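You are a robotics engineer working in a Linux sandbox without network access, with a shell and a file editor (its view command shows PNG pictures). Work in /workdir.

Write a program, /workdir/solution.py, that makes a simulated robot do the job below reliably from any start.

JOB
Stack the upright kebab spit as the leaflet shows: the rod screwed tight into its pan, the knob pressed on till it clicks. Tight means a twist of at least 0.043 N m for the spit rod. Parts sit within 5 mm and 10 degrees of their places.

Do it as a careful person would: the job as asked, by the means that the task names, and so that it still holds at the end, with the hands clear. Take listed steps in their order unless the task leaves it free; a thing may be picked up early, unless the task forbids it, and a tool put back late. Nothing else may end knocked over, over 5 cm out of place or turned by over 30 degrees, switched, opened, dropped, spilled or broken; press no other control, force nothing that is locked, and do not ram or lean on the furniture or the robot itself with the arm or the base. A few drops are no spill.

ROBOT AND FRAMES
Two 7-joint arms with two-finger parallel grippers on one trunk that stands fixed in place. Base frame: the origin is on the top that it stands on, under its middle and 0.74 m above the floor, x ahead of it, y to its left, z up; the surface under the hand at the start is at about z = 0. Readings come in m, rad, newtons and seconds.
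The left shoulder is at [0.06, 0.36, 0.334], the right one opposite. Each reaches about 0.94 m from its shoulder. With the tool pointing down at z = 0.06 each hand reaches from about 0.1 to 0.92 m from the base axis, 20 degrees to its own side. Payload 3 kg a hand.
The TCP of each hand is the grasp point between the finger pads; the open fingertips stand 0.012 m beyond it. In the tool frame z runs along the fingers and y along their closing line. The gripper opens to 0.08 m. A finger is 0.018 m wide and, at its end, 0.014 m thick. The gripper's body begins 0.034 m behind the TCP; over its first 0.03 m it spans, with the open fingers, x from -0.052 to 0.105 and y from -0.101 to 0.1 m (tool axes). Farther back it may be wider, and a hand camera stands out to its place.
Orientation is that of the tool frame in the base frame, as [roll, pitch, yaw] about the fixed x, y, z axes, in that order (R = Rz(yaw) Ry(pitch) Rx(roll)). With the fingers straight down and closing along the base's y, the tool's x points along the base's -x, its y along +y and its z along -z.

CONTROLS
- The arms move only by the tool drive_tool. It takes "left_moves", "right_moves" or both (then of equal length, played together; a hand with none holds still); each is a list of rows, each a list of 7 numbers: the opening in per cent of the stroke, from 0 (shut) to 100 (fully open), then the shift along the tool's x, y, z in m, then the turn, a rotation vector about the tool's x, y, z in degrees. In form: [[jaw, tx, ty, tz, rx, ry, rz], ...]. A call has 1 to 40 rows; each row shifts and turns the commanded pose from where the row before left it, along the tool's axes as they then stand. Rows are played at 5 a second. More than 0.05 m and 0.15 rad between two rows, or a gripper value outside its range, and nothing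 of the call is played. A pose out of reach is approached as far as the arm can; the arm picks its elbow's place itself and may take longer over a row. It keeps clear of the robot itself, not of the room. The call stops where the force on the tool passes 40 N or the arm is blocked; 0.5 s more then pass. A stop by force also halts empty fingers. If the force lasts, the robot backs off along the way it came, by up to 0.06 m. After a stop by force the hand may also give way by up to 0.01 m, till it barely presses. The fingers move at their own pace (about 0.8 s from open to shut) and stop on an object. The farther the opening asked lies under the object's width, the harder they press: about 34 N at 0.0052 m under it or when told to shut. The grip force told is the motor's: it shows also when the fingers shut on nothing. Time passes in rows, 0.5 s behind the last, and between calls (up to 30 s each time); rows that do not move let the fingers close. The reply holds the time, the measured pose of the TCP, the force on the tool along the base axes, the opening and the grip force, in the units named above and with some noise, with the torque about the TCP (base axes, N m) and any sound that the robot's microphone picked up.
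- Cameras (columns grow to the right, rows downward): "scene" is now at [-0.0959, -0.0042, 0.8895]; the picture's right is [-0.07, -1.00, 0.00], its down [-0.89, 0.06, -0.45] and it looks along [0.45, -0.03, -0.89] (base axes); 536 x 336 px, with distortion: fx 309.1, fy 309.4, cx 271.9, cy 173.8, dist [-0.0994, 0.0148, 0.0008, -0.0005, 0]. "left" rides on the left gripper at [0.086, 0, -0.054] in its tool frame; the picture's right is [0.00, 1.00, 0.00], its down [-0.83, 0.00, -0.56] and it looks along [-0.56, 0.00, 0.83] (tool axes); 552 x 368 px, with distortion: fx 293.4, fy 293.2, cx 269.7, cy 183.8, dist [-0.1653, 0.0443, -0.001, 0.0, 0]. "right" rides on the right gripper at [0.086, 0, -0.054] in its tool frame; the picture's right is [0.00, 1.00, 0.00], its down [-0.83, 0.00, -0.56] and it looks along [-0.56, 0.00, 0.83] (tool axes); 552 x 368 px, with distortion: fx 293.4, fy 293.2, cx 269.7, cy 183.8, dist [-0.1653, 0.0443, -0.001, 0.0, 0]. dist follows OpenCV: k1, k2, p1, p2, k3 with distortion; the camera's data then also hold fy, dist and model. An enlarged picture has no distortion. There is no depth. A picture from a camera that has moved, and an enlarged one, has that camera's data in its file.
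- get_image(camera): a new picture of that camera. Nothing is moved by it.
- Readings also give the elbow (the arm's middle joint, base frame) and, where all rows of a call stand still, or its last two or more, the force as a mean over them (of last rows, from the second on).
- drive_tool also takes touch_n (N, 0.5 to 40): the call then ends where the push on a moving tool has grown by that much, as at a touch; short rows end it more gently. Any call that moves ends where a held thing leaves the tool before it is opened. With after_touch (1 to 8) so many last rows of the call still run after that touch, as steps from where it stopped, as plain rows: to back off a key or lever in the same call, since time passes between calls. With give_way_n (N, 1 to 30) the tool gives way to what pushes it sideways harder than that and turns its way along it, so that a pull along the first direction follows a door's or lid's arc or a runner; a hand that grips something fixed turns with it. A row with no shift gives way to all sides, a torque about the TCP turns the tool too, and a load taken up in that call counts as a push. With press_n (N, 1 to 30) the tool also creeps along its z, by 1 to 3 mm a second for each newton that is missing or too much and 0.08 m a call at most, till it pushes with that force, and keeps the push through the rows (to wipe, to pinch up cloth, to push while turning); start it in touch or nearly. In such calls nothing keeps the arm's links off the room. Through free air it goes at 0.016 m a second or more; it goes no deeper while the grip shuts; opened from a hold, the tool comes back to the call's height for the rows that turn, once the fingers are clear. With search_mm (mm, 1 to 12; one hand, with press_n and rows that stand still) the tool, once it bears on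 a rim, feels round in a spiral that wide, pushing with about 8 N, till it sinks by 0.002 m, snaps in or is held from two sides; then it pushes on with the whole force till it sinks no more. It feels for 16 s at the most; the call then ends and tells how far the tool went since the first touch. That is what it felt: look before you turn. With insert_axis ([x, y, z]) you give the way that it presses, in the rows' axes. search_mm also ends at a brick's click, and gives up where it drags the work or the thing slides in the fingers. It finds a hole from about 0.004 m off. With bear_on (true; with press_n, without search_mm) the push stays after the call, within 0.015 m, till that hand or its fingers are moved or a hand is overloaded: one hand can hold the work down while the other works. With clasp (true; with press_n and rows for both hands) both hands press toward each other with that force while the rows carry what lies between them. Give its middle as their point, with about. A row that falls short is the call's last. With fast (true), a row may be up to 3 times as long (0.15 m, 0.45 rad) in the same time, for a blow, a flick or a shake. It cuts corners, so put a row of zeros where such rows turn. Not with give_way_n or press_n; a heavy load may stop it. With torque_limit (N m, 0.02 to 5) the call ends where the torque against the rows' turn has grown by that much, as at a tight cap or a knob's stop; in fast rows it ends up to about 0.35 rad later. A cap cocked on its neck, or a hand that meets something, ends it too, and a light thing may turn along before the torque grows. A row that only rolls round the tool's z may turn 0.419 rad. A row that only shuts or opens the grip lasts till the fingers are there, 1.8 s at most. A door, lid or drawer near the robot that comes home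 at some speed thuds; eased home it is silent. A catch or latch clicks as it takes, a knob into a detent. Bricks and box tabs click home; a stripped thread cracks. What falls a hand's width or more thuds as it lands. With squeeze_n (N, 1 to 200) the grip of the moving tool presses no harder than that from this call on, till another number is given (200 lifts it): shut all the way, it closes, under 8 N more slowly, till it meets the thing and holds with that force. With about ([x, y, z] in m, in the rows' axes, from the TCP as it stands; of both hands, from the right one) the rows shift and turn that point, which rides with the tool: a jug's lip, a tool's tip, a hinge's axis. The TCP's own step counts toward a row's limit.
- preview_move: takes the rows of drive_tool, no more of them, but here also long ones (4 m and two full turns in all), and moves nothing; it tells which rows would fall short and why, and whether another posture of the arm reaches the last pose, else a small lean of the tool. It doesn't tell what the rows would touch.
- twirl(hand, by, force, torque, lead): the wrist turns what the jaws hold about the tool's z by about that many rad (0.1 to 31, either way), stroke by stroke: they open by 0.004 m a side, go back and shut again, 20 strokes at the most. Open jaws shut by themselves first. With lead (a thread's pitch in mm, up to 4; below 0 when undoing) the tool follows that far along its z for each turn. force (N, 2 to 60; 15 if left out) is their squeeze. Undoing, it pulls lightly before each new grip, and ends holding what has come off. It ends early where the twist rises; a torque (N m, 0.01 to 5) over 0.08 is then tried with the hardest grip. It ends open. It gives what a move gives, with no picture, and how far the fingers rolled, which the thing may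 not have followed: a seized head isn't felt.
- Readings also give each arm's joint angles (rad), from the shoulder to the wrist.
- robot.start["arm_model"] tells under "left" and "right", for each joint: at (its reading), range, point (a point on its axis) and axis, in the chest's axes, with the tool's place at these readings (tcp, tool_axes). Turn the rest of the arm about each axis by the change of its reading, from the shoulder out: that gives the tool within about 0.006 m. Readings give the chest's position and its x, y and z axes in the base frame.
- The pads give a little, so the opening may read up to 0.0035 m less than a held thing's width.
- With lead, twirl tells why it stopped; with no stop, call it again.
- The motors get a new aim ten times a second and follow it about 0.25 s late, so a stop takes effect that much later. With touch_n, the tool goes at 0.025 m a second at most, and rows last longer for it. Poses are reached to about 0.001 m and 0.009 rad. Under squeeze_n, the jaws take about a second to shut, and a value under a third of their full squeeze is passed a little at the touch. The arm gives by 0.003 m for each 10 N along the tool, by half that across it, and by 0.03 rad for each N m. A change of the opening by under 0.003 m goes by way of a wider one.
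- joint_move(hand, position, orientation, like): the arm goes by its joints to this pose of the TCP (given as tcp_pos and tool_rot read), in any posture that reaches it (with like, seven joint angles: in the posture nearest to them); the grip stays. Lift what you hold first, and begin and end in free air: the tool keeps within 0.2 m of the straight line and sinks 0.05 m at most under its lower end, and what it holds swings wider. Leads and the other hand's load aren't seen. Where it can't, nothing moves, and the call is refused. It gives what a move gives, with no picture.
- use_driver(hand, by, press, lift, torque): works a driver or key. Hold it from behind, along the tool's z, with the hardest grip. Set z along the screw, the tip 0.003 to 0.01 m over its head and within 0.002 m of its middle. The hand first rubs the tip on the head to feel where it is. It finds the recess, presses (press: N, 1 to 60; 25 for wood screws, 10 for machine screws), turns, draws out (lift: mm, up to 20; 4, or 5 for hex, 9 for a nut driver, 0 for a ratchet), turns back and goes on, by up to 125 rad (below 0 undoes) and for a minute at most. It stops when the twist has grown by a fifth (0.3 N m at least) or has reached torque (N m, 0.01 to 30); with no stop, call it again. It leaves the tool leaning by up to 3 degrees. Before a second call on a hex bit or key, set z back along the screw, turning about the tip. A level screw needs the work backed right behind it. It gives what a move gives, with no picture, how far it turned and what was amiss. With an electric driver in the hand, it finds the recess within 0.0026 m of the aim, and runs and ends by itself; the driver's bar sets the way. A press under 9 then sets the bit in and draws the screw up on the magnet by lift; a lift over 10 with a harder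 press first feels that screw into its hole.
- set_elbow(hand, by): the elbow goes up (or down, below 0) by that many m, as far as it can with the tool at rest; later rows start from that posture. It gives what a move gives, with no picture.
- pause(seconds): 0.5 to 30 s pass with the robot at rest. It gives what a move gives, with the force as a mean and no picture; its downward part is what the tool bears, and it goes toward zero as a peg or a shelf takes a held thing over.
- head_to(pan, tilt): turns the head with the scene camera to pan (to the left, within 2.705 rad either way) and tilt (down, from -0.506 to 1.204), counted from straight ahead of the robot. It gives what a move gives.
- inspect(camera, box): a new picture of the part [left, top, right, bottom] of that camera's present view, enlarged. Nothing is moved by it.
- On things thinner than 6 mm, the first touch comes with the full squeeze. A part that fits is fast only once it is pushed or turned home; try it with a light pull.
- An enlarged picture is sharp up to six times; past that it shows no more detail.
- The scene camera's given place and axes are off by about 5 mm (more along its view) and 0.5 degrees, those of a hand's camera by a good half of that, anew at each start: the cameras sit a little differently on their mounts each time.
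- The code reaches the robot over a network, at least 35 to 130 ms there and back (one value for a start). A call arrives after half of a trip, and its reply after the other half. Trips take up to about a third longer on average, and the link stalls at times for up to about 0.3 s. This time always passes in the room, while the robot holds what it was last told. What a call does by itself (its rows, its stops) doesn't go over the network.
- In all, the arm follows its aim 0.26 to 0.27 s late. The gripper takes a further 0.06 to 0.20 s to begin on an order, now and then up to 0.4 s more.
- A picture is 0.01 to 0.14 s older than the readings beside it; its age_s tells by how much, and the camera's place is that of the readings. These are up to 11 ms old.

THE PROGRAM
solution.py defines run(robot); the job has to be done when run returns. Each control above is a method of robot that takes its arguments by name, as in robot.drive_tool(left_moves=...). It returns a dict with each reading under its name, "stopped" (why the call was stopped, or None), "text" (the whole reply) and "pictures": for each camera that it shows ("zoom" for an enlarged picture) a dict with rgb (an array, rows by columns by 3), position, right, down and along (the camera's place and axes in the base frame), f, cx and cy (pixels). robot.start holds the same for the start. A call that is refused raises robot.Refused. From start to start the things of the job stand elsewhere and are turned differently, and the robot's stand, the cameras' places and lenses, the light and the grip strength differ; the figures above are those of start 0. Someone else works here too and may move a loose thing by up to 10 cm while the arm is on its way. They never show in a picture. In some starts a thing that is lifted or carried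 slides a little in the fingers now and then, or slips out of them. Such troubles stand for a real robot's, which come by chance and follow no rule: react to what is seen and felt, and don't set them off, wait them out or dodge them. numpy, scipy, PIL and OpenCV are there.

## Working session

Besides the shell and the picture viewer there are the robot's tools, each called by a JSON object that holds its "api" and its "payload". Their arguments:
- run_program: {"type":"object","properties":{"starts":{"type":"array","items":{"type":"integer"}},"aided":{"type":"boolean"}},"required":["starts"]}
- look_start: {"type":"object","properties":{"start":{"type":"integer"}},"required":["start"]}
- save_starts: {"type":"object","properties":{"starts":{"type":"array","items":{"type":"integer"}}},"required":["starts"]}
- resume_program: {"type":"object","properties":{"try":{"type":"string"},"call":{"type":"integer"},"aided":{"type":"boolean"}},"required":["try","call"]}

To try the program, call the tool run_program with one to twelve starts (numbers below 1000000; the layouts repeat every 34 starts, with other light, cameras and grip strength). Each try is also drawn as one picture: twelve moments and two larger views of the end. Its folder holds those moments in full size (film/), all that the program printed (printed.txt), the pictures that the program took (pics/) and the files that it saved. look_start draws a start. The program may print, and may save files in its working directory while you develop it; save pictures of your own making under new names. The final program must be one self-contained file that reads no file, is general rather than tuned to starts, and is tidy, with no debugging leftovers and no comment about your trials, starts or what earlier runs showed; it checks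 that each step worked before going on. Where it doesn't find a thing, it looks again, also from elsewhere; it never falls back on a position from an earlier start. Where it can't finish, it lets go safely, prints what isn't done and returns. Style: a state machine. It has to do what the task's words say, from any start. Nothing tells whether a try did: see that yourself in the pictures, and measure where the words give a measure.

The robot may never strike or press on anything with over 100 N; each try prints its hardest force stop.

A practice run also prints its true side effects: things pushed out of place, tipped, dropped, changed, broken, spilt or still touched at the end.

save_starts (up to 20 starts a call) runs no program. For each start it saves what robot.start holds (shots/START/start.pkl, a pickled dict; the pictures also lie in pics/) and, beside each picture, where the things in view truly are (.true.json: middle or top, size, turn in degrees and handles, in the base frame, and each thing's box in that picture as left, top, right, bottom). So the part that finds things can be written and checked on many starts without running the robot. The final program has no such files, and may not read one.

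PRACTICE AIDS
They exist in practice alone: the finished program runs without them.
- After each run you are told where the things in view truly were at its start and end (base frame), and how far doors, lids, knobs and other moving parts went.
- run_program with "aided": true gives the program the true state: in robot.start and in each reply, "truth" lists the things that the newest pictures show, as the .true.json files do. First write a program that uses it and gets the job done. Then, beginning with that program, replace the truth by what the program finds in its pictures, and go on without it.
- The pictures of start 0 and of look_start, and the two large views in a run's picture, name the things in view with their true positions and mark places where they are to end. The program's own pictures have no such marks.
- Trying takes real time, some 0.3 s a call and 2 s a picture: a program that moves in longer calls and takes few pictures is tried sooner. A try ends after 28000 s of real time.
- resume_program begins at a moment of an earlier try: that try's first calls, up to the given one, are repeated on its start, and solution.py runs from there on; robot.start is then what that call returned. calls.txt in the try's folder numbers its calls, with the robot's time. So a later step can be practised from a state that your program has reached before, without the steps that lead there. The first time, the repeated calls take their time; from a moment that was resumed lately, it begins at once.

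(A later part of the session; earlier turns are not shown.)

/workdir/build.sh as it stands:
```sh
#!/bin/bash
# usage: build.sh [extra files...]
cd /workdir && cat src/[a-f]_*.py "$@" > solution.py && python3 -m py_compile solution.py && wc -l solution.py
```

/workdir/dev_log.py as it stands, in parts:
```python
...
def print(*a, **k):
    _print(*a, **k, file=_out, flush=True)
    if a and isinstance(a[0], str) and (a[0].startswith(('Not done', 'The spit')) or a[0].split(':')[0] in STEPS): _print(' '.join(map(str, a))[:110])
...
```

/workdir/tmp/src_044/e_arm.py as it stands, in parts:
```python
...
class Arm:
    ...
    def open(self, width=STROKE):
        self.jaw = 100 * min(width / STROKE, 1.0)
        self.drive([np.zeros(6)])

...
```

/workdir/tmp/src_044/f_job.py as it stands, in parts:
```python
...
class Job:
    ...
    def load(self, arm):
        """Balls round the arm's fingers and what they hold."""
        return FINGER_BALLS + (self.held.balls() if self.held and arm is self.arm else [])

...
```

{"api": "run_program", "payload": {"starts": [137,138,139,140,142,144,145,146,147,148,149,150], "aided": true}}

```text
start 137: the program ran to its end; ended at 713 s after 317 calls; force stops 0; side effects: none; picture: runs/044_start137/film.png
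truly, at the start (base frame, m): spit drip pan middle [0.339, -0.057, 0.01], turned -3.0 degrees; onion slice middle [0.564, -0.319, 0.007], turned 138.0 degrees; kefta patty middle [0.485, 0.246, 0.015], turned -14.0 degrees; tomato slice middle [0.177, -0.061, 0.006], turned 176.0 degrees; kefta patty middle [0.258, 0.136, 0.017], turned 178.0 degrees; zucchini slice middle [0.376, -0.277, 0.015], turned -94.0 degrees; kefta patty middle [0.12, 0.13, 0.009], turned 23.0 degrees; lemon slice middle [0.477, -0.198, 0.006], turned 92.0 degrees; spit rod middle [0.43, 0.334, 0.075], turned -80.0 degrees; spit knob middle [0.476, 0.019, 0.015], turned 57.0 degrees; leaflet middle [0.619, -0.04, 0.133], turned -90.0 degrees; rod holder middle [0.43, 0.334, 0.02], turned -80.0 degrees; meat board middle [0.37, 0.18, 0.004], turned -90.0 degrees
truly, at the end (base frame, m): spit drip pan middle [0.337, -0.055, 0.01], turned -3.0 degrees; onion slice middle [0.338, -0.056, 0.027], turned -38.0 degrees; kefta patty middle [0.337, -0.057, 0.043], turned 8.0 degrees; tomato slice middle [0.337, -0.055, 0.058], turned 136.0 degrees; kefta patty middle [0.337, -0.055, 0.073], turned 148.0 degrees; zucchini slice middle [0.337, -0.056, 0.088], turned -105.0 degrees; kefta patty middle [0.338, -0.055, 0.104], turned -57.0 degrees; lemon slice middle [0.338, -0.055, 0.119], turned 122.0 degrees; spit rod middle [0.337, -0.055, 0.078], turned -138.0 degrees; spit knob middle [0.337, -0.055, 0.145], turned 50.0 degrees; window sash middle [0.217, 0.653, 0.775], turned to 0.0 degrees (shut 0.0, open 80.0); second left window handle middle [0.779, -0.464, 0.637], turned to 0.0 degrees (shut 0.0, open 90.0); second left window sash middle [0.853, -0.211, 0.775], turned to 0.0 degrees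 (shut 0.0, open 80.0)
truly, parts that move: window sash turns from 0 (shut) to 80 (open) degrees: 0 at the start, 0 to 0 on the way, 0 at the end; second left window sash turns from 0 (shut) to 80 (open) degrees: 0 at the start, 0 to 0 on the way, 0 at the end; second left window handle turns from 0 (shut) to 90 (open) degrees: 0 at the start, 0 to 0 on the way, 0 at the end
The spit is stacked.

start 138: the program ran to its end; ended at 749 s after 326 calls; force stops 0; side effects: none; picture: runs/044_start138/film.png
truly, at the start (base frame, m): spit drip pan middle [0.355, 0.097, 0.01], turned -95.0 degrees; onion slice middle [0.311, -0.207, 0.015], turned 134.0 degrees; kefta patty middle [0.227, 0.277, 0.015], turned 55.0 degrees; tomato slice middle [0.17, -0.049, 0.006], turned -125.0 degrees; kefta patty middle [0.286, 0.407, 0.009], turned 48.0 degrees; zucchini slice middle [0.099, -0.137, 0.007], turned 117.0 degrees; kefta patty middle [0.149, 0.091, 0.009], turned -1.0 degrees; lemon slice middle [0.5, -0.231, 0.006], turned 57.0 degrees; spit rod middle [0.433, 0.406, 0.075], turned -76.0 degrees; spit knob middle [0.485, 0.12, 0.015], turned 65.0 degrees; leaflet middle [0.619, 0.06, 0.133], turned -90.0 degrees; rod holder middle [0.433, 0.406, 0.02], turned -76.0 degrees; meat board middle [0.37, 0.28, 0.004], turned -90.0 degrees
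truly, at the end (base frame, m): spit drip pan middle [0.356, 0.098, 0.01], turned -96.0 degrees; onion slice middle [0.356, 0.097, 0.027], turned 164.0 degrees; kefta patty middle [0.355, 0.098, 0.043], turned 44.0 degrees; tomato slice middle [0.356, 0.099, 0.058], turned -144.0 degrees; kefta patty middle [0.355, 0.098, 0.073], turned -2.0 degrees; zucchini slice middle [0.355, 0.098, 0.088], turned 167.0 degrees; kefta patty middle [0.355, 0.098, 0.104], turned -50.0 degrees; lemon slice middle [0.356, 0.098, 0.119], turned 97.0 degrees; spit rod middle [0.356, 0.098, 0.078], turned -116.0 degrees; spit knob middle [0.356, 0.098, 0.145], turned 75.0 degrees; second left window handle middle [0.779, -0.364, 0.637], turned to 0.0 degrees (shut 0.0, open 90.0)
truly, parts that move: second left window sash turns from 0 (shut) to 80 (open) degrees: 0 at the start, 0 to 0 on the way, 0 at the end; second left window handle turns from 0 (shut) to 90 (open) degrees: 0 at the start, 0 to 0 on the way, 0 at the end
The spit is stacked.

start 139: the program ran to its end; ended at 742 s after 321 calls; force stops 0; side effects: none; picture: runs/044_start139/film.png
truly, at the start (base frame, m): spit drip pan middle [0.248, 0.053, 0.01], turned 170.0 degrees; onion slice middle [0.326, -0.103, 0.013], turned 12.0 degrees; kefta patty middle [0.439, 0.239, 0.017], turned 174.0 degrees; tomato slice middle [0.231, -0.13, 0.012], turned 41.0 degrees; kefta patty middle [0.623, 0.281, 0.009], turned -73.0 degrees; zucchini slice middle [0.267, -0.35, 0.007], turned -105.0 degrees; kefta patty middle [0.432, -0.038, 0.009], turned -113.0 degrees; lemon slice middle [0.437, 0.068, 0.006], turned 32.0 degrees; spit rod middle [0.289, 0.388, 0.075], turned -94.0 degrees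; spit knob middle [0.207, -0.242, 0.015], turned 71.0 degrees; leaflet middle [0.623, -0.01, 0.133], turned -89.0 degrees; rod holder middle [0.289, 0.388, 0.02], turned -94.0 degrees; meat board middle [0.37, 0.23, 0.004], turned -90.0 degrees
truly, at the end (base frame, m): spit drip pan middle [0.248, 0.052, 0.01], turned 170.0 degrees; onion slice middle [0.249, 0.052, 0.027], turned 69.0 degrees; kefta patty middle [0.249, 0.052, 0.073], turned 144.0 degrees; tomato slice middle [0.247, 0.053, 0.058], turned 76.0 degrees; kefta patty middle [0.247, 0.052, 0.104], turned 147.0 degrees; zucchini slice middle [0.248, 0.054, 0.088], turned -95.0 degrees; kefta patty middle [0.248, 0.052, 0.043], turned -114.0 degrees; lemon slice middle [0.248, 0.052, 0.119], turned 12.0 degrees; spit knob middle [0.248, 0.052, 0.145], turned 100.0 degrees; second left window handle middle [0.779, -0.415, 0.637], turned to 0.0 degrees (shut 0.0, open 90.0); window sash middle [0.217, 0.703, 0.775], turned to 0.0 degrees (shut 0.0, open 80.0)
truly, parts that move: second left window handle turns from 0 (shut) to 90 (open) degrees: 0 at the start, 0 to 0 on the way, 0 at the end; window sash turns from 0 (shut) to 80 (open) degrees: 0 at the start, 0 to 0 on the way, 0 at the end; second left window sash turns from 0 (shut) to 80 (open) degrees: 0 at the start, 0 to 0 on the way, 0 at the end
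The spit is stacked.

start 140: the program ran to its end; ended at 739 s after 319 calls; force stops 0; side effects: none; picture: runs/044_start140/film.png
truly, at the start (base frame, m): spit drip pan middle [0.347, 0.041, 0.01], turned 82.0 degrees; onion slice middle [0.417, -0.295, 0.015], turned -141.0 degrees; kefta patty middle [0.189, -0.045, 0.009], turned -98.0 degrees; tomato slice middle [0.265, -0.135, 0.014], turned -35.0 degrees; kefta patty middle [0.182, 0.108, 0.009], turned 133.0 degrees; zucchini slice middle [0.128, -0.193, 0.007], turned -39.0 degrees; kefta patty middle [0.528, 0.362, 0.009], turned -127.0 degrees; lemon slice middle [0.315, -0.352, 0.006], turned 149.0 degrees; spit rod middle [0.282, 0.36, 0.075], turned -65.0 degrees; spit knob middle [0.479, -0.004, 0.015], turned -132.0 degrees; leaflet middle [0.619, 0.01, 0.133], turned -90.0 degrees; rod holder middle [0.282, 0.36, 0.02], turned -65.0 degrees; meat board middle [0.37, 0.23, 0.004], turned -90.0 degrees
truly, at the end (base frame, m): spit drip pan middle [0.347, 0.04, 0.01], turned 82.0 degrees; onion slice middle [0.347, 0.04, 0.027], turned -101.0 degrees; kefta patty middle [0.348, 0.039, 0.104], turned -88.0 degrees; tomato slice middle [0.348, 0.039, 0.058], turned -36.0 degrees; kefta patty middle [0.348, 0.041, 0.043], turned 97.0 degrees; zucchini slice middle [0.347, 0.039, 0.088], turned -29.0 degrees; kefta patty middle [0.348, 0.039, 0.073], turned 174.0 degrees; lemon slice middle [0.347, 0.04, 0.119], turned 159.0 degrees; spit knob middle [0.347, 0.04, 0.145], turned -122.0 degrees; second left window handle middle [0.779, -0.415, 0.637], turned to 0.0 degrees (shut 0.0, open 90.0); window sash middle [0.217, 0.703, 0.775], turned to 0.0 degrees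 (shut 0.0, open 80.0)
truly, parts that move: window sash turns from 0 (shut) to 80 (open) degrees: 0 at the start, 0 to 0 on the way, 0 at the end; second left window sash turns from 0 (shut) to 80 (open) degrees: 0 at the start, 0 to 0 on the way, 0 at the end; second left window handle turns from 0 (shut) to 90 (open) degrees: 0 at the start, 0 to 0 on the way, 0 at the end
rod: it slipped from the fingers
The spit is stacked.

start 142: the program ran to its end; ended at 713 s after 325 calls; force stops 0; side effects: none; picture: runs/044_start142/film.png
truly, at the start (base frame, m): spit drip pan middle [0.228, 0.03, 0.01], turned 179.0 degrees; onion slice middle [0.388, -0.285, 0.015], turned -42.0 degrees; kefta patty middle [0.437, 0.421, 0.009], turned 77.0 degrees; tomato slice middle [0.49, -0.236, 0.01], turned 1.0 degrees; kefta patty middle [0.229, 0.191, 0.009], turned 47.0 degrees; zucchini slice middle [0.144, -0.167, 0.007], turned 152.0 degrees; kefta patty middle [0.227, 0.33, 0.017], turned 72.0 degrees; lemon slice middle [0.457, -0.112, 0.014], turned -94.0 degrees; spit rod middle [0.314, 0.43, 0.075], turned -120.0 degrees; spit knob middle [0.353, 0.038, 0.015], turned -48.0 degrees; leaflet middle [0.619, 0.06, 0.133], turned -90.0 degrees; rod holder middle [0.314, 0.43, 0.02], turned -120.0 degrees; meat board middle [0.303, 0.262, 0.004], turned -107.0 degrees; vegetable board middle [0.376, -0.196, 0.004], turned -95.0 degrees
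truly, at the end (base frame, m): spit drip pan middle [0.227, 0.029, 0.01], turned 179.0 degrees; onion slice middle [0.227, 0.029, 0.027], turned -52.0 degrees; kefta patty middle [0.226, 0.029, 0.073], turned 9.0 degrees; tomato slice middle [0.227, 0.029, 0.058], turned 69.0 degrees; kefta patty middle [0.227, 0.029, 0.043], turned 47.0 degrees; zucchini slice middle [0.227, 0.03, 0.088], turned 171.0 degrees; kefta patty middle [0.226, 0.029, 0.104], turned 152.0 degrees; lemon slice middle [0.227, 0.03, 0.119], turned -63.0 degrees; spit rod middle [0.227, 0.029, 0.078], turned -170.0 degrees; spit knob middle [0.227, 0.029, 0.145], turned -58.0 degrees; second left window handle middle [0.779, -0.365, 0.637], turned to 0.0 degrees (shut 0.0, open 90.0)
truly, parts that move: second left window handle turns from 0 (shut) to 90 (open) degrees: 0 at the start, 0 to 0 on the way, 0 at the end
The spit is stacked.

start 144: the program ran to its end; ended at 734 s after 317 calls; force stops 0; side effects: none; picture: runs/044_start144/film.png
truly, at the start (base frame, m): spit drip pan middle [0.275, -0.016, 0.01], turned 127.0 degrees; onion slice middle [0.171, -0.189, 0.007], turned -73.0 degrees; kefta patty middle [0.195, 0.214, 0.009], turned -175.0 degrees; tomato slice middle [0.298, -0.325, 0.014], turned 93.0 degrees; kefta patty middle [0.284, 0.442, 0.009], turned -96.0 degrees; zucchini slice middle [0.512, -0.381, 0.007], turned 90.0 degrees; kefta patty middle [0.536, 0.306, 0.009], turned 130.0 degrees; lemon slice middle [0.461, 0.014, 0.006], turned -167.0 degrees; spit rod middle [0.278, 0.285, 0.075], turned -82.0 degrees; spit knob middle [0.483, -0.111, 0.015], turned 151.0 degrees; leaflet middle [0.624, -0.003, 0.133], turned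 -90.0 degrees; meat board middle [0.37, 0.18, 0.004], turned -90.0 degrees; rod holder middle [0.278, 0.285, 0.02], turned -82.0 degrees; vegetable board middle [0.355, -0.255, 0.004], turned -88.0 degrees
truly, at the end (base frame, m): spit drip pan middle [0.276, -0.018, 0.01], turned 127.0 degrees; onion slice middle [0.276, -0.017, 0.027], turned -65.0 degrees; kefta patty middle [0.275, -0.018, 0.073], turned 164.0 degrees; tomato slice middle [0.275, -0.017, 0.058], turned 105.0 degrees; kefta patty middle [0.275, -0.017, 0.043], turned -135.0 degrees; zucchini slice middle [0.277, -0.017, 0.088], turned 160.0 degrees; kefta patty middle [0.276, -0.017, 0.104], turned 59.0 degrees; lemon slice middle [0.275, -0.018, 0.119], turned -178.0 degrees; spit rod middle [0.276, -0.018, 0.078], turned -123.0 degrees; spit knob middle [0.276, -0.018, 0.145], turned 131.0 degrees; window sash middle [0.217, 0.653, 0.775], turned to 0.0 degrees (shut 0.0, open 80.0); second left window handle middle [0.779, -0.464, 0.637], turned to 0.0 degrees (shut 0.0, open 90.0); second left window sash middle [0.853, -0.211, 0.775], turned to 0.0 degrees (shut 0.0, open 80.0)
truly, parts that move: window sash turns from 0 (shut) to 80 (open) degrees: 0 at the start, 0 to 0 on the way, 0 at the end; second left window sash turns from 0 (shut) to 80 (open) degrees: 0 at the start, 0 to 0 on the way, 0 at the end; second left window handle turns from 0 (shut) to 90 (open) degrees: 0 at the start, 0 to 0 on the way, 0 at the end
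The spit is stacked.

start 145: the program ran to its end; ended at 796 s after 345 calls; force stops 0; side effects: none; picture: runs/044_start145/film.png
truly, at the start (base frame, m): spit drip pan middle [0.329, 0.177, 0.01], turned -88.0 degrees; onion slice middle [0.175, 0.004, 0.007], turned 60.0 degrees; kefta patty middle [0.311, 0.322, 0.017], turned 66.0 degrees; tomato slice middle [0.455, -0.031, 0.014], turned -136.0 degrees; zucchini slice middle [0.349, 0.025, 0.014], turned 143.0 degrees; kefta patty middle [0.591, 0.451, 0.009], turned 63.0 degrees; lemon slice middle [0.164, -0.106, 0.006], turned 162.0 degrees; spit rod middle [0.345, 0.519, 0.075], turned -99.0 degrees; spit knob middle [0.481, 0.193, 0.015], turned -13.0 degrees; leaflet middle [0.625, 0.16, 0.133], turned -91.0 degrees; rod holder middle [0.345, 0.519, 0.02], turned -99.0 degrees; meat board middle [0.37, 0.38, 0.004], turned -90.0 degrees; vegetable board middle [0.366, -0.071, 0.004], turned -87.0 degrees
truly, at the end (base frame, m): spit drip pan middle [0.33, 0.177, 0.01], turned -88.0 degrees; onion slice middle [0.329, 0.177, 0.027], turned 62.0 degrees; kefta patty middle [0.33, 0.177, 0.073], turned 72.0 degrees; tomato slice middle [0.33, 0.177, 0.058], turned -105.0 degrees; kefta patty middle [0.329, 0.175, 0.104], turned 105.0 degrees; zucchini slice middle [0.331, 0.177, 0.088], turned 139.0 degrees; kefta patty middle [0.329, 0.177, 0.043], turned -67.0 degrees; lemon slice middle [0.33, 0.176, 0.119], turned -167.0 degrees; spit rod middle [0.33, 0.177, 0.078], turned -109.0 degrees; spit knob middle [0.33, 0.177, 0.145], turned -24.0 degrees; second left window handle middle [0.779, -0.264, 0.637], turned to 0.0 degrees (shut 0.0, open 90.0)
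truly, parts that move: second left window handle turns from 0 (shut) to 90 (open) degrees: 0 at the start, 0 to 0 on the way, 0 at the end; second left window sash turns from 0 (shut) to 80 (open) degrees: 0 at the start, 0 to 0 on the way, 0 at the end
The spit is stacked.

start 146: the program ran to its end; ended at 739 s after 323 calls; force stops 0; side effects: none; picture: runs/044_start146/film.png
truly, at the start (base frame, m): spit drip pan middle [0.324, -0.02, 0.01], turned 174.0 degrees; onion slice middle [0.136, -0.194, 0.007], turned 35.0 degrees; kefta patty middle [0.176, 0.161, 0.009], turned -113.0 degrees; tomato slice middle [0.321, -0.26, 0.014], turned 16.0 degrees; kefta patty middle [0.376, 0.136, 0.017], turned -87.0 degrees; zucchini slice middle [0.266, -0.408, 0.007], turned -78.0 degrees; kefta patty middle [0.421, 0.292, 0.009], turned 101.0 degrees; lemon slice middle [0.166, 0.065, 0.006], turned -8.0 degrees; spit rod middle [0.243, 0.322, 0.075], turned -114.0 degrees; spit knob middle [0.462, 0.085, 0.015], turned 141.0 degrees; leaflet middle [0.619, -0.04, 0.133], turned -90.0 degrees; rod holder middle [0.243, 0.322, 0.02], turned -114.0 degrees; meat board middle [0.37, 0.18, 0.004], turned -90.0 degrees
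truly, at the end (base frame, m): spit drip pan middle [0.325, -0.02, 0.01], turned 174.0 degrees; onion slice middle [0.325, -0.02, 0.027], turned 48.0 degrees; kefta patty middle [0.324, -0.02, 0.073], turned -164.0 degrees; tomato slice middle [0.324, -0.02, 0.058], turned -14.0 degrees; kefta patty middle [0.324, -0.02, 0.043], turned -80.0 degrees; zucchini slice middle [0.325, -0.02, 0.088], turned -58.0 degrees; kefta patty middle [0.325, -0.021, 0.104], turned 74.0 degrees; lemon slice middle [0.326, -0.02, 0.119], turned -48.0 degrees; spit knob middle [0.325, -0.02, 0.145], turned 131.0 degrees; window sash middle [0.217, 0.653, 0.775], turned to 0.0 degrees (shut 0.0, open 80.0); second left window handle middle [0.779, -0.464, 0.637], turned to 0.0 degrees (shut 0.0, open 90.0); second left window sash middle [0.853, -0.211, 0.775], turned to 0.0 degrees (shut 0.0, open 80.0)
truly, parts that move: window sash turns from 0 (shut) to 80 (open) degrees: 0 at the start, 0 to 0 on the way, 0 at the end; second left window sash turns from 0 (shut) to 80 (open) degrees: 0 at the start, 0 to 0 on the way, 0 at the end; second left window handle turns from 0 (shut) to 90 (open) degrees: 0 at the start, 0 to 0 on the way, 0 at the end
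The spit is stacked.

start 147: the program ran to its end; ended at 719 s after 320 calls; force stops 0; side effects: none; picture: runs/044_start147/film.png
truly, at the start (base frame, m): spit drip pan middle [0.394, 0.109, 0.01], turned 88.0 degrees; onion slice middle [0.222, -0.011, 0.007], turned -81.0 degrees; kefta patty middle [0.295, 0.413, 0.009], turned 57.0 degrees; tomato slice middle [0.114, -0.175, 0.006], turned 176.0 degrees; kefta patty middle [0.199, 0.104, 0.009], turned 147.0 degrees; zucchini slice middle [0.372, -0.186, 0.015], turned -120.0 degrees; kefta patty middle [0.497, 0.409, 0.009], turned 92.0 degrees; lemon slice middle [0.492, -0.248, 0.014], turned -4.0 degrees; spit rod middle [0.413, 0.409, 0.075], turned -74.0 degrees; spit knob middle [0.358, -0.02, 0.015], turned 59.0 degrees; leaflet middle [0.624, 0.043, 0.133], turned -90.0 degrees; rod holder middle [0.413, 0.409, 0.02], turned -74.0 degrees; meat board middle [0.37, 0.28, 0.004], turned -90.0 degrees; vegetable board middle [0.401, -0.177, 0.004], turned -92.0 degrees
truly, at the end (base frame, m): spit drip pan middle [0.394, 0.11, 0.01], turned 88.0 degrees; onion slice middle [0.394, 0.11, 0.027], turned -40.0 degrees; kefta patty middle [0.393, 0.111, 0.073], turned 128.0 degrees; tomato slice middle [0.393, 0.11, 0.058], turned -134.0 degrees; kefta patty middle [0.393, 0.11, 0.043], turned 107.0 degrees; zucchini slice middle [0.394, 0.11, 0.088], turned -111.0 degrees; kefta patty middle [0.395, 0.11, 0.104], turned 62.0 degrees; lemon slice middle [0.394, 0.11, 0.119], turned 5.0 degrees; spit rod middle [0.394, 0.11, 0.078], turned -103.0 degrees; spit knob middle [0.394, 0.11, 0.145], turned 58.0 degrees; second left window handle middle [0.779, -0.364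, 0.637], turned to 0.0 degrees (shut 0.0, open 90.0)
truly, parts that move: second left window sash turns from 0 (shut) to 80 (open) degrees: 0 at the start, 0 to 0 on the way, 0 at the end; second left window handle turns from 0 (shut) to 90 (open) degrees: 0 at the start, 0 to 0 on the way, 0 at the end
The spit is stacked.

start 148: the program ran to its end; ended at 743 s after 324 calls; force stops 0; side effects: none; picture: runs/044_start148/film.png
truly, at the start (base frame, m): spit drip pan middle [0.36, 0.045, 0.01], turned -88.0 degrees; onion slice middle [0.133, -0.008, 0.007], turned -22.0 degrees; kefta patty middle [0.102, 0.102, 0.009], turned 57.0 degrees; tomato slice middle [0.252, -0.291, 0.014], turned -14.0 degrees; kefta patty middle [0.534, 0.381, 0.009], turned -178.0 degrees; zucchini slice middle [0.547, -0.202, 0.007], turned 123.0 degrees; kefta patty middle [0.367, 0.303, 0.017], turned -84.0 degrees; lemon slice middle [0.345, -0.136, 0.014], turned 86.0 degrees; spit rod middle [0.254, 0.387, 0.075], turned -90.0 degrees; spit knob middle [0.217, 0.159, 0.015], turned -15.0 degrees; leaflet middle [0.623, 0.09, 0.133], turned -90.0 degrees; rod holder middle [0.254, 0.387, 0.02], turned -90.0 degrees; meat board middle [0.37, 0.28, 0.004], turned -90.0 degrees
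truly, at the end (base frame, m): spit drip pan middle [0.36, 0.044, 0.01], turned -88.0 degrees; onion slice middle [0.359, 0.044, 0.027], turned -52.0 degrees; kefta patty middle [0.36, 0.045, 0.104], turned 37.0 degrees; tomato slice middle [0.359, 0.044, 0.058], turned 1.0 degrees; kefta patty middle [0.36, 0.044, 0.073], turned 147.0 degrees; zucchini slice middle [0.36, 0.043, 0.088], turned 135.0 degrees; kefta patty middle [0.359, 0.044, 0.043], turned -82.0 degrees; lemon slice middle [0.359, 0.044, 0.119], turned 106.0 degrees; spit knob middle [0.36, 0.044, 0.145], turned -44.0 degrees; second left window handle middle [0.779, -0.365, 0.637], turned to 0.0 degrees (shut 0.0, open 90.0)
truly, parts that move: second left window sash turns from 0 (shut) to 80 (open) degrees: 0 at the start, 0 to 0 on the way, 0 at the end; second left window handle turns from 0 (shut) to 90 (open) degrees: 0 at the start, 0 to 0 on the way, 0 at the end
The spit is stacked.

start 149: the program ran to its end; ended at 710 s after 320 calls; force stops 0; side effects: none; picture: runs/044_start149/film.png
truly, at the start (base frame, m): spit drip pan middle [0.26, -0.023, 0.01], turned 126.0 degrees; onion slice middle [0.334, -0.242, 0.015], turned 171.0 degrees; kefta patty middle [0.379, 0.182, 0.017], turned 33.0 degrees; tomato slice middle [0.147, -0.224, 0.006], turned 125.0 degrees; kefta patty middle [0.449, 0.046, 0.009], turned -89.0 degrees; zucchini slice middle [0.424, -0.22, 0.015], turned 67.0 degrees; kefta patty middle [0.16, 0.158, 0.009], turned -75.0 degrees; lemon slice middle [0.441, -0.401, 0.006], turned 66.0 degrees; spit rod middle [0.432, 0.288, 0.075], turned -98.0 degrees; spit knob middle [0.523, -0.298, 0.015], turned -40.0 degrees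; leaflet middle [0.619, -0.04, 0.133], turned -90.0 degrees; rod holder middle [0.432, 0.288, 0.02], turned -98.0 degrees; vegetable board middle [0.34, -0.27, 0.004], turned -90.0 degrees; meat board middle [0.37, 0.18, 0.004], turned -90.0 degrees
truly, at the end (base frame, m): spit drip pan middle [0.26, -0.023, 0.01], turned 126.0 degrees; onion slice middle [0.26, -0.023, 0.027], turned -168.0 degrees; kefta patty middle [0.259, -0.023, 0.073], turned -17.0 degrees; tomato slice middle [0.259, -0.023, 0.058], turned 155.0 degrees; kefta patty middle [0.26, -0.023, 0.043], turned -118.0 degrees; zucchini slice middle [0.26, -0.023, 0.088], turned 46.0 degrees; kefta patty middle [0.259, -0.024, 0.104], turned -115.0 degrees; lemon slice middle [0.261, -0.022, 0.119], turned -94.0 degrees; spit rod middle [0.26, -0.023, 0.078], turned -145.0 degrees; spit knob middle [0.26, -0.023, 0.145], turned 60.0 degrees; window sash middle [0.217, 0.653, 0.775], turned to 0.0 degrees (shut 0.0, open 80.0); second left window handle middle [0.779, -0.465, 0.637], turned to 0.0 degrees (shut 0.0, open 90.0); second left window sash middle [0.853, -0.211, 0.775], turned to 0.0 degrees (shut 0.0, open 80.0)
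truly, parts that move: window sash turns from 0 (shut) to 80 (open) degrees: 0 at the start, 0 to 0 on the way, 0 at the end; second left window sash turns from 0 (shut) to 80 (open) degrees: 0 at the start, 0 to 0 on the way, 0 at the end; second left window handle turns from 0 (shut) to 90 (open) degrees: 0 at the start, 0 to 0 on the way, 0 at the end
lemon: it is not where it seemed to be
The spit is stacked.

start 150: the program ran to its end; ended at 730 s after 313 calls; force stops 0; side effects: none; picture: runs/044_start150/film.png
truly, at the start (base frame, m): spit drip pan middle [0.231, -0.058, 0.01], turned -4.0 degrees; onion slice middle [0.411, -0.136, 0.007], turned 159.0 degrees; kefta patty middle [0.137, 0.131, 0.009], turned 7.0 degrees; tomato slice middle [0.285, -0.237, 0.014], turned -32.0 degrees; kefta patty middle [0.521, 0.304, 0.009], turned -13.0 degrees; zucchini slice middle [0.388, -0.297, 0.015], turned -139.0 degrees; kefta patty middle [0.461, 0.204, 0.017], turned 175.0 degrees; lemon slice middle [0.385, 0.024, 0.006], turned -177.0 degrees; spit rod middle [0.351, 0.329, 0.075], turned -94.0 degrees; spit knob middle [0.416, 0.091, 0.015], turned -119.0 degrees; leaflet middle [0.622, -0.031, 0.133], turned -90.0 degrees; rod holder middle [0.351, 0.329, 0.02], turned -94.0 degrees; meat board middle [0.37, 0.18, 0.004], turned -90.0 degrees
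truly, at the end (base frame, m): spit drip pan middle [0.231, -0.057, 0.01], turned -4.0 degrees; onion slice middle [0.231, -0.057, 0.027], turned -172.0 degrees; kefta patty middle [0.231, -0.057, 0.104], turned -53.0 degrees; tomato slice middle [0.231, -0.056, 0.058], turned -41.0 degrees; kefta patty middle [0.231, -0.057, 0.073], turned -82.0 degrees; zucchini slice middle [0.231, -0.056, 0.088], turned -149.0 degrees; kefta patty middle [0.231, -0.056, 0.043], turned -161.0 degrees; lemon slice middle [0.23, -0.057, 0.119], turned -169.0 degrees; spit rod middle [0.231, -0.057, 0.078], turned -92.0 degrees; spit knob middle [0.231, -0.057, 0.145], turned -100.0 degrees; window sash middle [0.217, 0.653, 0.775], turned to 0.0 degrees (shut 0.0, open 80.0); second left window handle middle [0.779, -0.464, 0.637], turned to 0.0 degrees (shut 0.0, open 90.0); second left window sash middle [0.853, -0.211, 0.775], turned to 0.0 degrees (shut 0.0, open 80.0)
truly, parts that move: window sash turns from 0 (shut) to 80 (open) degrees: 0 at the start, 0 to 0 on the way, 0 at the end; second left window sash turns from 0 (shut) to 80 (open) degrees: 0 at the start, 0 to 0 on the way, 0 at the end; second left window handle turns from 0 (shut) to 90 (open) degrees: 0 at the start, 0 to 0 on the way, 0 at the end
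The spit is stacked.
```

```bash
cd /workdir; head -40 runs/044_start140/log.txt | cut -c1-230; echo ......; grep -n -B8 -A14 "not where" runs/044_start149/log.txt | cut -c1-260
```

```text
  THINGS oni 1.20 [ 0.42 -0.3 ] zuc 1.20 [ 0.12 -0.19] lem 1.20 [ 0.31 -0.35] tom 1.19 [ 0.26 -0.13] pat 0.97 [0.53 0.37] pat 0.97 [0.18 0.11] kno 0.91 [ 0.48 -0.  ] pat 0.89 [ 0.18 -0.04] hol 0.89 [0.29 0.37] rod 0.89 [0.29 0.37]
13s survey rod left pics=5 cpu=2.5
36s calibrate rod right pics=9 cpu=2.0
57s calibrate rod left pics=13 cpu=1.7
      fit_loose rod [0.2824 0.3598 0.075 ] tilt 0.0 s=[0.89 0.86] err [ 0.4 -0.2  0. ] tilt 0
  HOVER rod right lean=0 cost=2.7 z=0.1120
      fit_loose rod [0.2823 0.3598 0.075 ] tilt 0.0 s=[0.88 0.86 0.77] err [ 0.3 -0.2  0. ] tilt 0
rod: it slipped from the fingers
95s recover rod right pics=16 cpu=0.0
  THINGS oni 1.20 [ 0.42 -0.3 ] zuc 1.20 [ 0.12 -0.19] lem 1.20 [ 0.31 -0.35] tom 1.19 [ 0.26 -0.13] pat 0.96 [0.18 0.11] pat 0.93 [0.53 0.37] kno 0.91 [ 0.48 -0.  ] pat 0.90 [ 0.18 -0.04] hol 0.88 [0.29 0.37] rod 0.72 [ 0.23 -0.1
101s survey rod right pics=21 cpu=3.8
      fit_pan verify d=[ 1.1 -1. ] s=[0.82] err [ 0.7 -0.9  0. ] tilt 0
      fit_on_spit dz=0.3 s=[0.76] err [ 0.8 -0.9  0.3] tilt 0
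110s verify rod right pics=23 cpu=0.5
  HOVER rod right lean=0 cost=1.3 z=0.1120
      fit_pan screw_rod d=[-0.2  0.1] s=[0.84] err [ 0.5 -0.8  0. ] tilt 0
    [screw_rod] twirl t=173.4 p=[0.3476 0.0409 0.1228] F=[ 0.2  0.2 -0.5] w=0.0143   ['fingers rolled: 12.008', 'strokes: 6']
    [screw_rod] twirl t=217.3 p=[0.3477 0.0403 0.1212] F=[0.  0.4 0.6] w=0.0145   ['fingers rolled: 12.008', 'strokes: 5']
    [screw_rod] twirl t=269.3 p=[0.3478 0.0399 0.1192] F=[ 0.2 -0.8  0.3] w=0.0145   ['fingers rolled: 12.008', 'strokes: 5']
    [screw_rod] twirl t=294.0 p=[0.3476 0.0402 0.1188] F=[0.1 0.1 0.3] w=0.0144  the twist at the wrist rose to the torque asked for ['fingers rolled: 1.117', 'strokes: 3']
    [screw_rod] drive_tool t=299.0 p=[0.3475 0.0405 0.1178] F=[ 0.5 -0.8  0.6] w=0.0075  stopped in row 2 (right hand): the torque grew by the amount asked []
302s screw_rod onion right pics=25 cpu=1.2
      fit_loose onion [ 0.4176 -0.2963  0.0154] tilt 0.0 s=[0.93 0.92] err [ 0.6 -1.3  0.4] tilt 0
  HOVER onion right lean=0 cost=1.5 z=0.0150
      fit_loose onion [ 0.4176 -0.2962  0.0153] tilt 0.0 s=[0.92 0.92 0.91] err [ 0.6 -1.2  0.3] tilt 0
      fit_pan carry d=[ 0.2 -1.2] s=[0.92] err [ 0.7 -1.   0. ] tilt 0
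      fit_held d=[ 0.5  0.9 -1. ] tip=[-0.8  0.1] s=[0.88] err [ 2.  -0.8  1.3] tilt 0
    [thread_slice] drive_tool t=346.7 p=[0.3475 0.0396 0.1383] F=[ 1.4  0.1 -0.8] w=0.0556 foot=0.1240 [ 0.3 -0.2] stopped in row 9 (right hand): TOUCH []
  IN onion [0. 0.] foot 0.1228 [0.2 0.1]
      fit_pan thread_slice d=[0.  0.2] s=[0.8] err [ 0.8 -0.8  0. ] tilt 0
      fit_pan verify d=[-0.   0.1] s=[0.92] err [ 0.7 -0.9  0. ] tilt 0
      fit_on_spit dz=1.7 s=[0.83] err [ 1.2 -1.2  1.7] tilt 0
355s verify patty right pics=33 cpu=2.3
      fit_loose patty [0.1823 0.108  0.0088] tilt 0.0 s=[0.9  0.87] err [ 0.3 -0.  -0.2] tilt 0
  HOVER patty right lean=0 cost=1.5 z=0.0150
      fit_loose patty [0.1822 0.108  0.0089] tilt 0.0 s=[0.9  0.88 0.88] err [ 0.2  0.  -0.1] tilt 0
      fit_pan carry d=[0.  0.5] s=[0.91] err [ 0.7 -0.5  0. ] tilt 0
      fit_held d=[ 1.1 -0.1 -0.1] tip=[-0.7 -0.1] s=[0.81] err [ 0.4 -0.9  0.4] tilt 0
  IN patty [0. 0.] foot 0.1220 [-0.3 -0.7]
      fit_pan thread_slice d=[ 0.5 -0.1] s=[0.78] err [ 1.2 -0.5  0. ] tilt 0
......
77-      fit_loose patty [0.1605 0.157  0.0094] tilt 0.0 s=[0.9  0.86 0.86] err [ 0.5 -1.   0.4] tilt 0
78-      fit_pan carry d=[ 1.1 -0.5] s=[0.92] err [ 1.2 -0.9  0. ] tilt 0
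79-      fit_held d=[ 1.6  0.6 -0.3] tip=[-1.9  0.3] s=[0.85] err [0.7 0.4 0.8] tilt 0
80-  IN patty [0. 0.] foot 0.1221 [-0.6  0.3]
81-      fit_pan thread_slice d=[-0.1  0.3] s=[0.77] err [ 1.1 -0.6  0. ] tilt 0
82-      fit_pan verify d=[0.5 0.1] s=[0.8] err [ 1.7 -0.8  0. ] tilt 0
83-      fit_on_spit dz=2.0 s=[0.78] err [ 2.2 -0.2  2. ] tilt 0
84-564s verify lemon right pics=70 cpu=1.2
85:lemon: it is not where it seemed to be
86-569s recover lemon right pics=71 cpu=0.0
87-  THINGS lem 1.20 [ 0.43 -0.39] kno 0.98 [ 0.52 -0.29] hol 0.84 [0.44 0.3 ] hol 0.43 [ 0.52 -0.48]
88-576s survey lemon right pics=76 cpu=3.2
89-      fit_loose lemon [ 0.4421 -0.402   0.0068] tilt 0.0 s=[0.83 0.85] err [ 1.1 -1.   0.8] tilt 0
90-  HOVER lemon right lean=0 cost=2.4 z=0.0150
91-      fit_loose lemon [ 0.4422 -0.4019  0.0066] tilt 0.0 s=[0.82 0.86 0.88] err [ 1.2 -0.9  0.6] tilt 0
92-      fit_pan carry d=[-0.3  0.1] s=[0.8] err [ 1.4 -0.7  0. ] tilt 0
93-      fit_held d=[-1.9 -1.3 -0.7] tip=[-0.6 -0.4] s=[0.89] err [ 0.9 -1.   1.1] tilt 0
94-  IN lemon [0. 0.] foot 0.1218 [-0.4  0.5]
95-      fit_pan thread_slice d=[-0.2  0.1] s=[0.75] err [ 1.2 -0.6  0. ] tilt 0
96-      fit_pan verify d=[-0.5 -0.3] s=[0.79] err [ 0.9 -1.   0. ] tilt 0
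97-      fit_on_spit dz=1.0 s=[0.87] err [ 1.2 -1.2  1. ] tilt 0
98-639s verify knob right pics=84 cpu=1.5
99-      fit_loose knob [ 0.5247 -0.2998  0.015 ] tilt 0.0 s=[0.72 0.73] err [ 1.7 -1.8 -0. ] tilt 0
```

View /workdir/runs/044_start140/film.png

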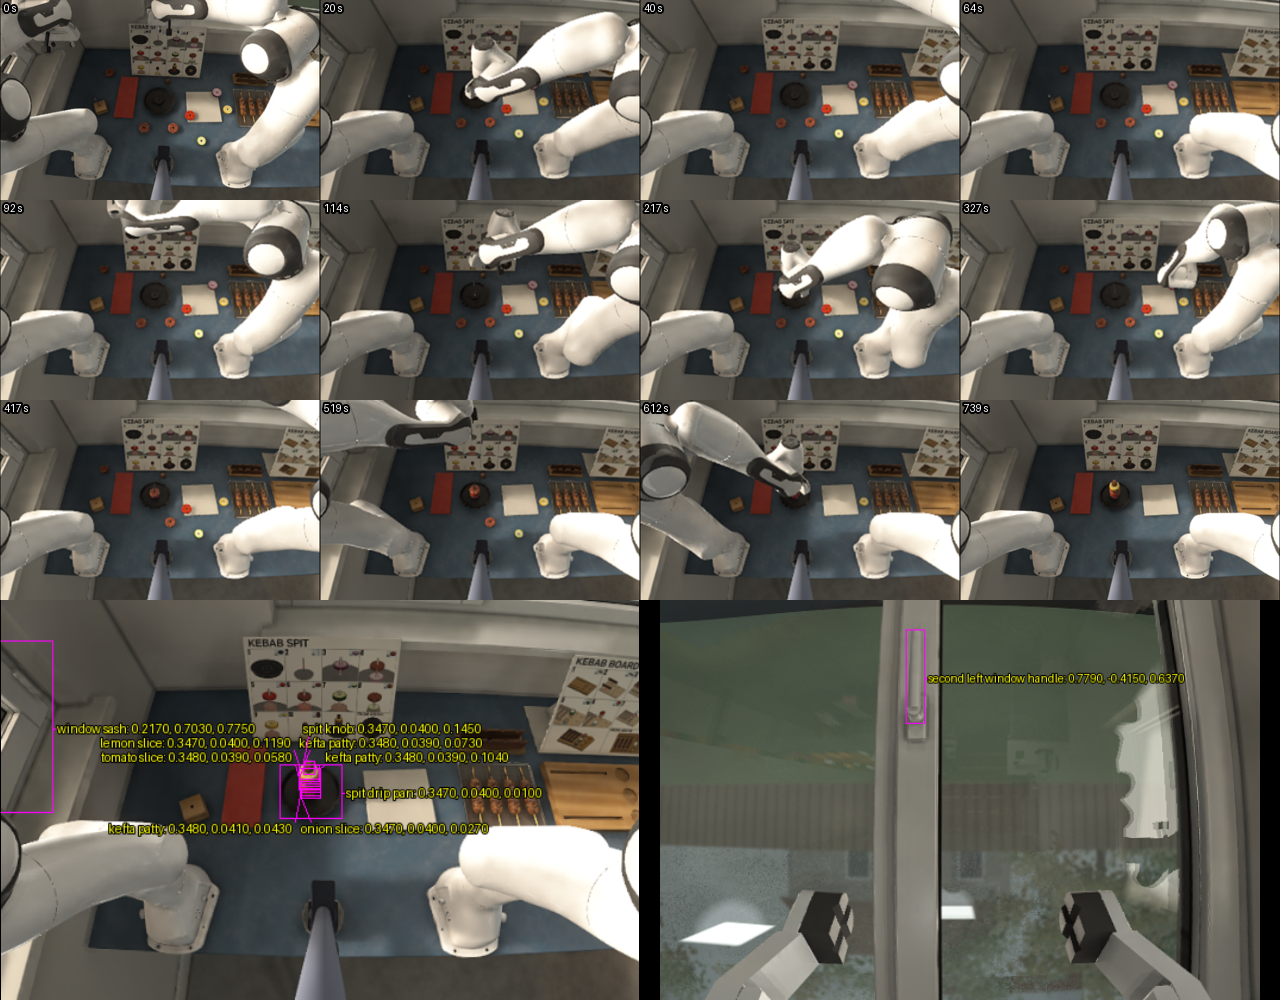

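```bash
cd /workdir && ls runs/044_start140 runs/044_start140/pics | head -40; sed -n 30,60p runs/044_start140/calls.txt | cut -c1-260; python3 - <<'EOF'
import pickle
L=pickle.load(open('/workdir/runs/044_start140/log.pkl','rb'))
for i,l in enumerate(L[13:26],13):
    r=[t for t in (l['truth'] or []) if t['name']=='spit rod']
    print(i,l['state'],l['cam'],l['width'],[(t['centre'],t['tilt']) for t in r])
L=pickle.load(open('/workdir/runs/044_start149/log.pkl','rb'))
for i,l in enumerate(L[68:78],68):
    r=[t for t in (l['truth'] or []) if t['name']=='lemon slice']
    print(i,l['state'],l['cam'],l['part'] and l['part'][0],[(t['centre'],t['tilt']) for t in r])
EOF
grep THINGS runs/044_start149/log.txt | cut -c1-400
```

```text
runs/044_start140:
calls.txt
film
film.png
log.pkl
log.txt
pics
printed.txt
solution.py

runs/044_start140/pics:
000_left.json
000_left.png
000_right.json
000_right.png
000_scene.json
000_scene.png
008_scene.json
008_scene.png
009_zoom.json
009_zoom.png
010_zoom.json
010_zoom.png
011_zoom.json
011_zoom.png
012_zoom.json
012_zoom.png
016_zoom.json
016_zoom.png
018_zoom.json
018_zoom.png
021_zoom.json
021_zoom.png
027_zoom.json
027_zoom.png
034_zoom.json
034_zoom.png
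036_zoom.json
036_zoom.png
040_zoom.json
30 51.6 s joint_move
31 54.5 s joint_move
32 54.6 s inspect
33 57.4 s joint_move
34 57.5 s inspect
35 61.3 s joint_move
36 63.7 s joint_move
37 65.9 s joint_move
38 68.5 s joint_move
39 68.7 s inspect
40 72.8 s joint_move
41 72.9 s inspect
42 76.5 s joint_move
43 78.5 s joint_move
44 79.8 s drive_tool
45 79.9 s inspect
46 83.5 s drive_tool
47 86.0 s drive_tool
48 87.2 s drive_tool
49 89.3 s drive_tool
50 92.0 s joint_move
51 94.0 s joint_move
52 95.2 s drive_tool
53 97.6 s joint_move
54 100.0 s joint_move
55 101.1 s head_to
56 101.2 s get_image
57 101.4 s inspect
58 101.5 s inspect
59 101.6 s inspect
60 101.8 s inspect
13 examine right 0.0797 [([0.282, 0.36, 0.075], 0)]
14 examine right 0.0797 [([0.282, 0.36, 0.075], 0)]
15 grasp right 0.0237 [([0.282, 0.36, 0.075], 0)]
16 survey scene None [([0.347, 0.041, 0.084], 0)]
17 survey scene None [([0.347, 0.041, 0.084], 0)]
18 survey scene None [([0.347, 0.041, 0.084], 0)]
19 survey scene None [([0.347, 0.041, 0.084], 0)]
20 survey scene None [([0.347, 0.041, 0.084], 0)]
21 verify right 0.0239 [([0.347, 0.041, 0.084], 0)]
22 verify right 0.0239 [([0.347, 0.041, 0.084], 0)]
23 screw_rod right 0.0239 [([0.347, 0.041, 0.084], 0)]
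24 screw_rod right 0.0244 [([0.347, 0.04, 0.078], 0)]
25 examine right 0.0244 [([0.347, 0.04, 0.078], 0)]
68 verify right None [([0.441, -0.401, 0.006], 0)]
69 verify right None [([0.441, -0.401, 0.006], 0)]
70 examine right [ 0.436 -0.358  0.01 ] [([0.441, -0.401, 0.006], 0)]
71 survey scene [ 0.436 -0.358  0.01 ] [([0.441, -0.401, 0.006], 0)]
72 survey scene [ 0.436 -0.358  0.01 ] [([0.441, -0.401, 0.006], 0)]
73 survey scene [ 0.436 -0.358  0.01 ] [([0.441, -0.401, 0.006], 0)]
74 survey scene [ 0.436 -0.358  0.01 ] [([0.441, -0.401, 0.006], 0)]
75 survey scene [ 0.436 -0.358  0.01 ] [([0.441, -0.401, 0.006], 0)]
76 examine right [ 0.434 -0.39   0.01 ] [([0.441, -0.401, 0.006], 0)]
77 examine right [ 0.44  -0.406  0.01 ] [([0.441, -0.401, 0.006], 0)]
  THINGS lem 1.20 [ 0.43 -0.39] oni 1.20 [ 0.34 -0.24] zuc 1.19 [ 0.42 -0.21] tom 1.19 [ 0.15 -0.22] kno 0.98 [ 0.52 -0.29] pat 0.98 [0.45 0.05] pat 0.98 [0.38 0.19] pat 0.97 [0.16 0.16] hol 0.87 [0.44 0.3 ] rod 0.87 [0.44 0.3 ]
  THINGS lem 1.20 [ 0.43 -0.39] kno 0.98 [ 0.52 -0.29] hol 0.84 [0.44 0.3 ] hol 0.43 [ 0.52 -0.48]
```

```bash
cd /workdir && ./build.sh && cp solution.py tmp/final_045.py && grep -n -i -E "truth|pickle|open\(['\"]|dev_|start [0-9]|trial|debug" solution.py; tail -5 solution.py
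```

```text
1618 solution.py
            self.park()


def run(robot):
    Job(robot).run()
```

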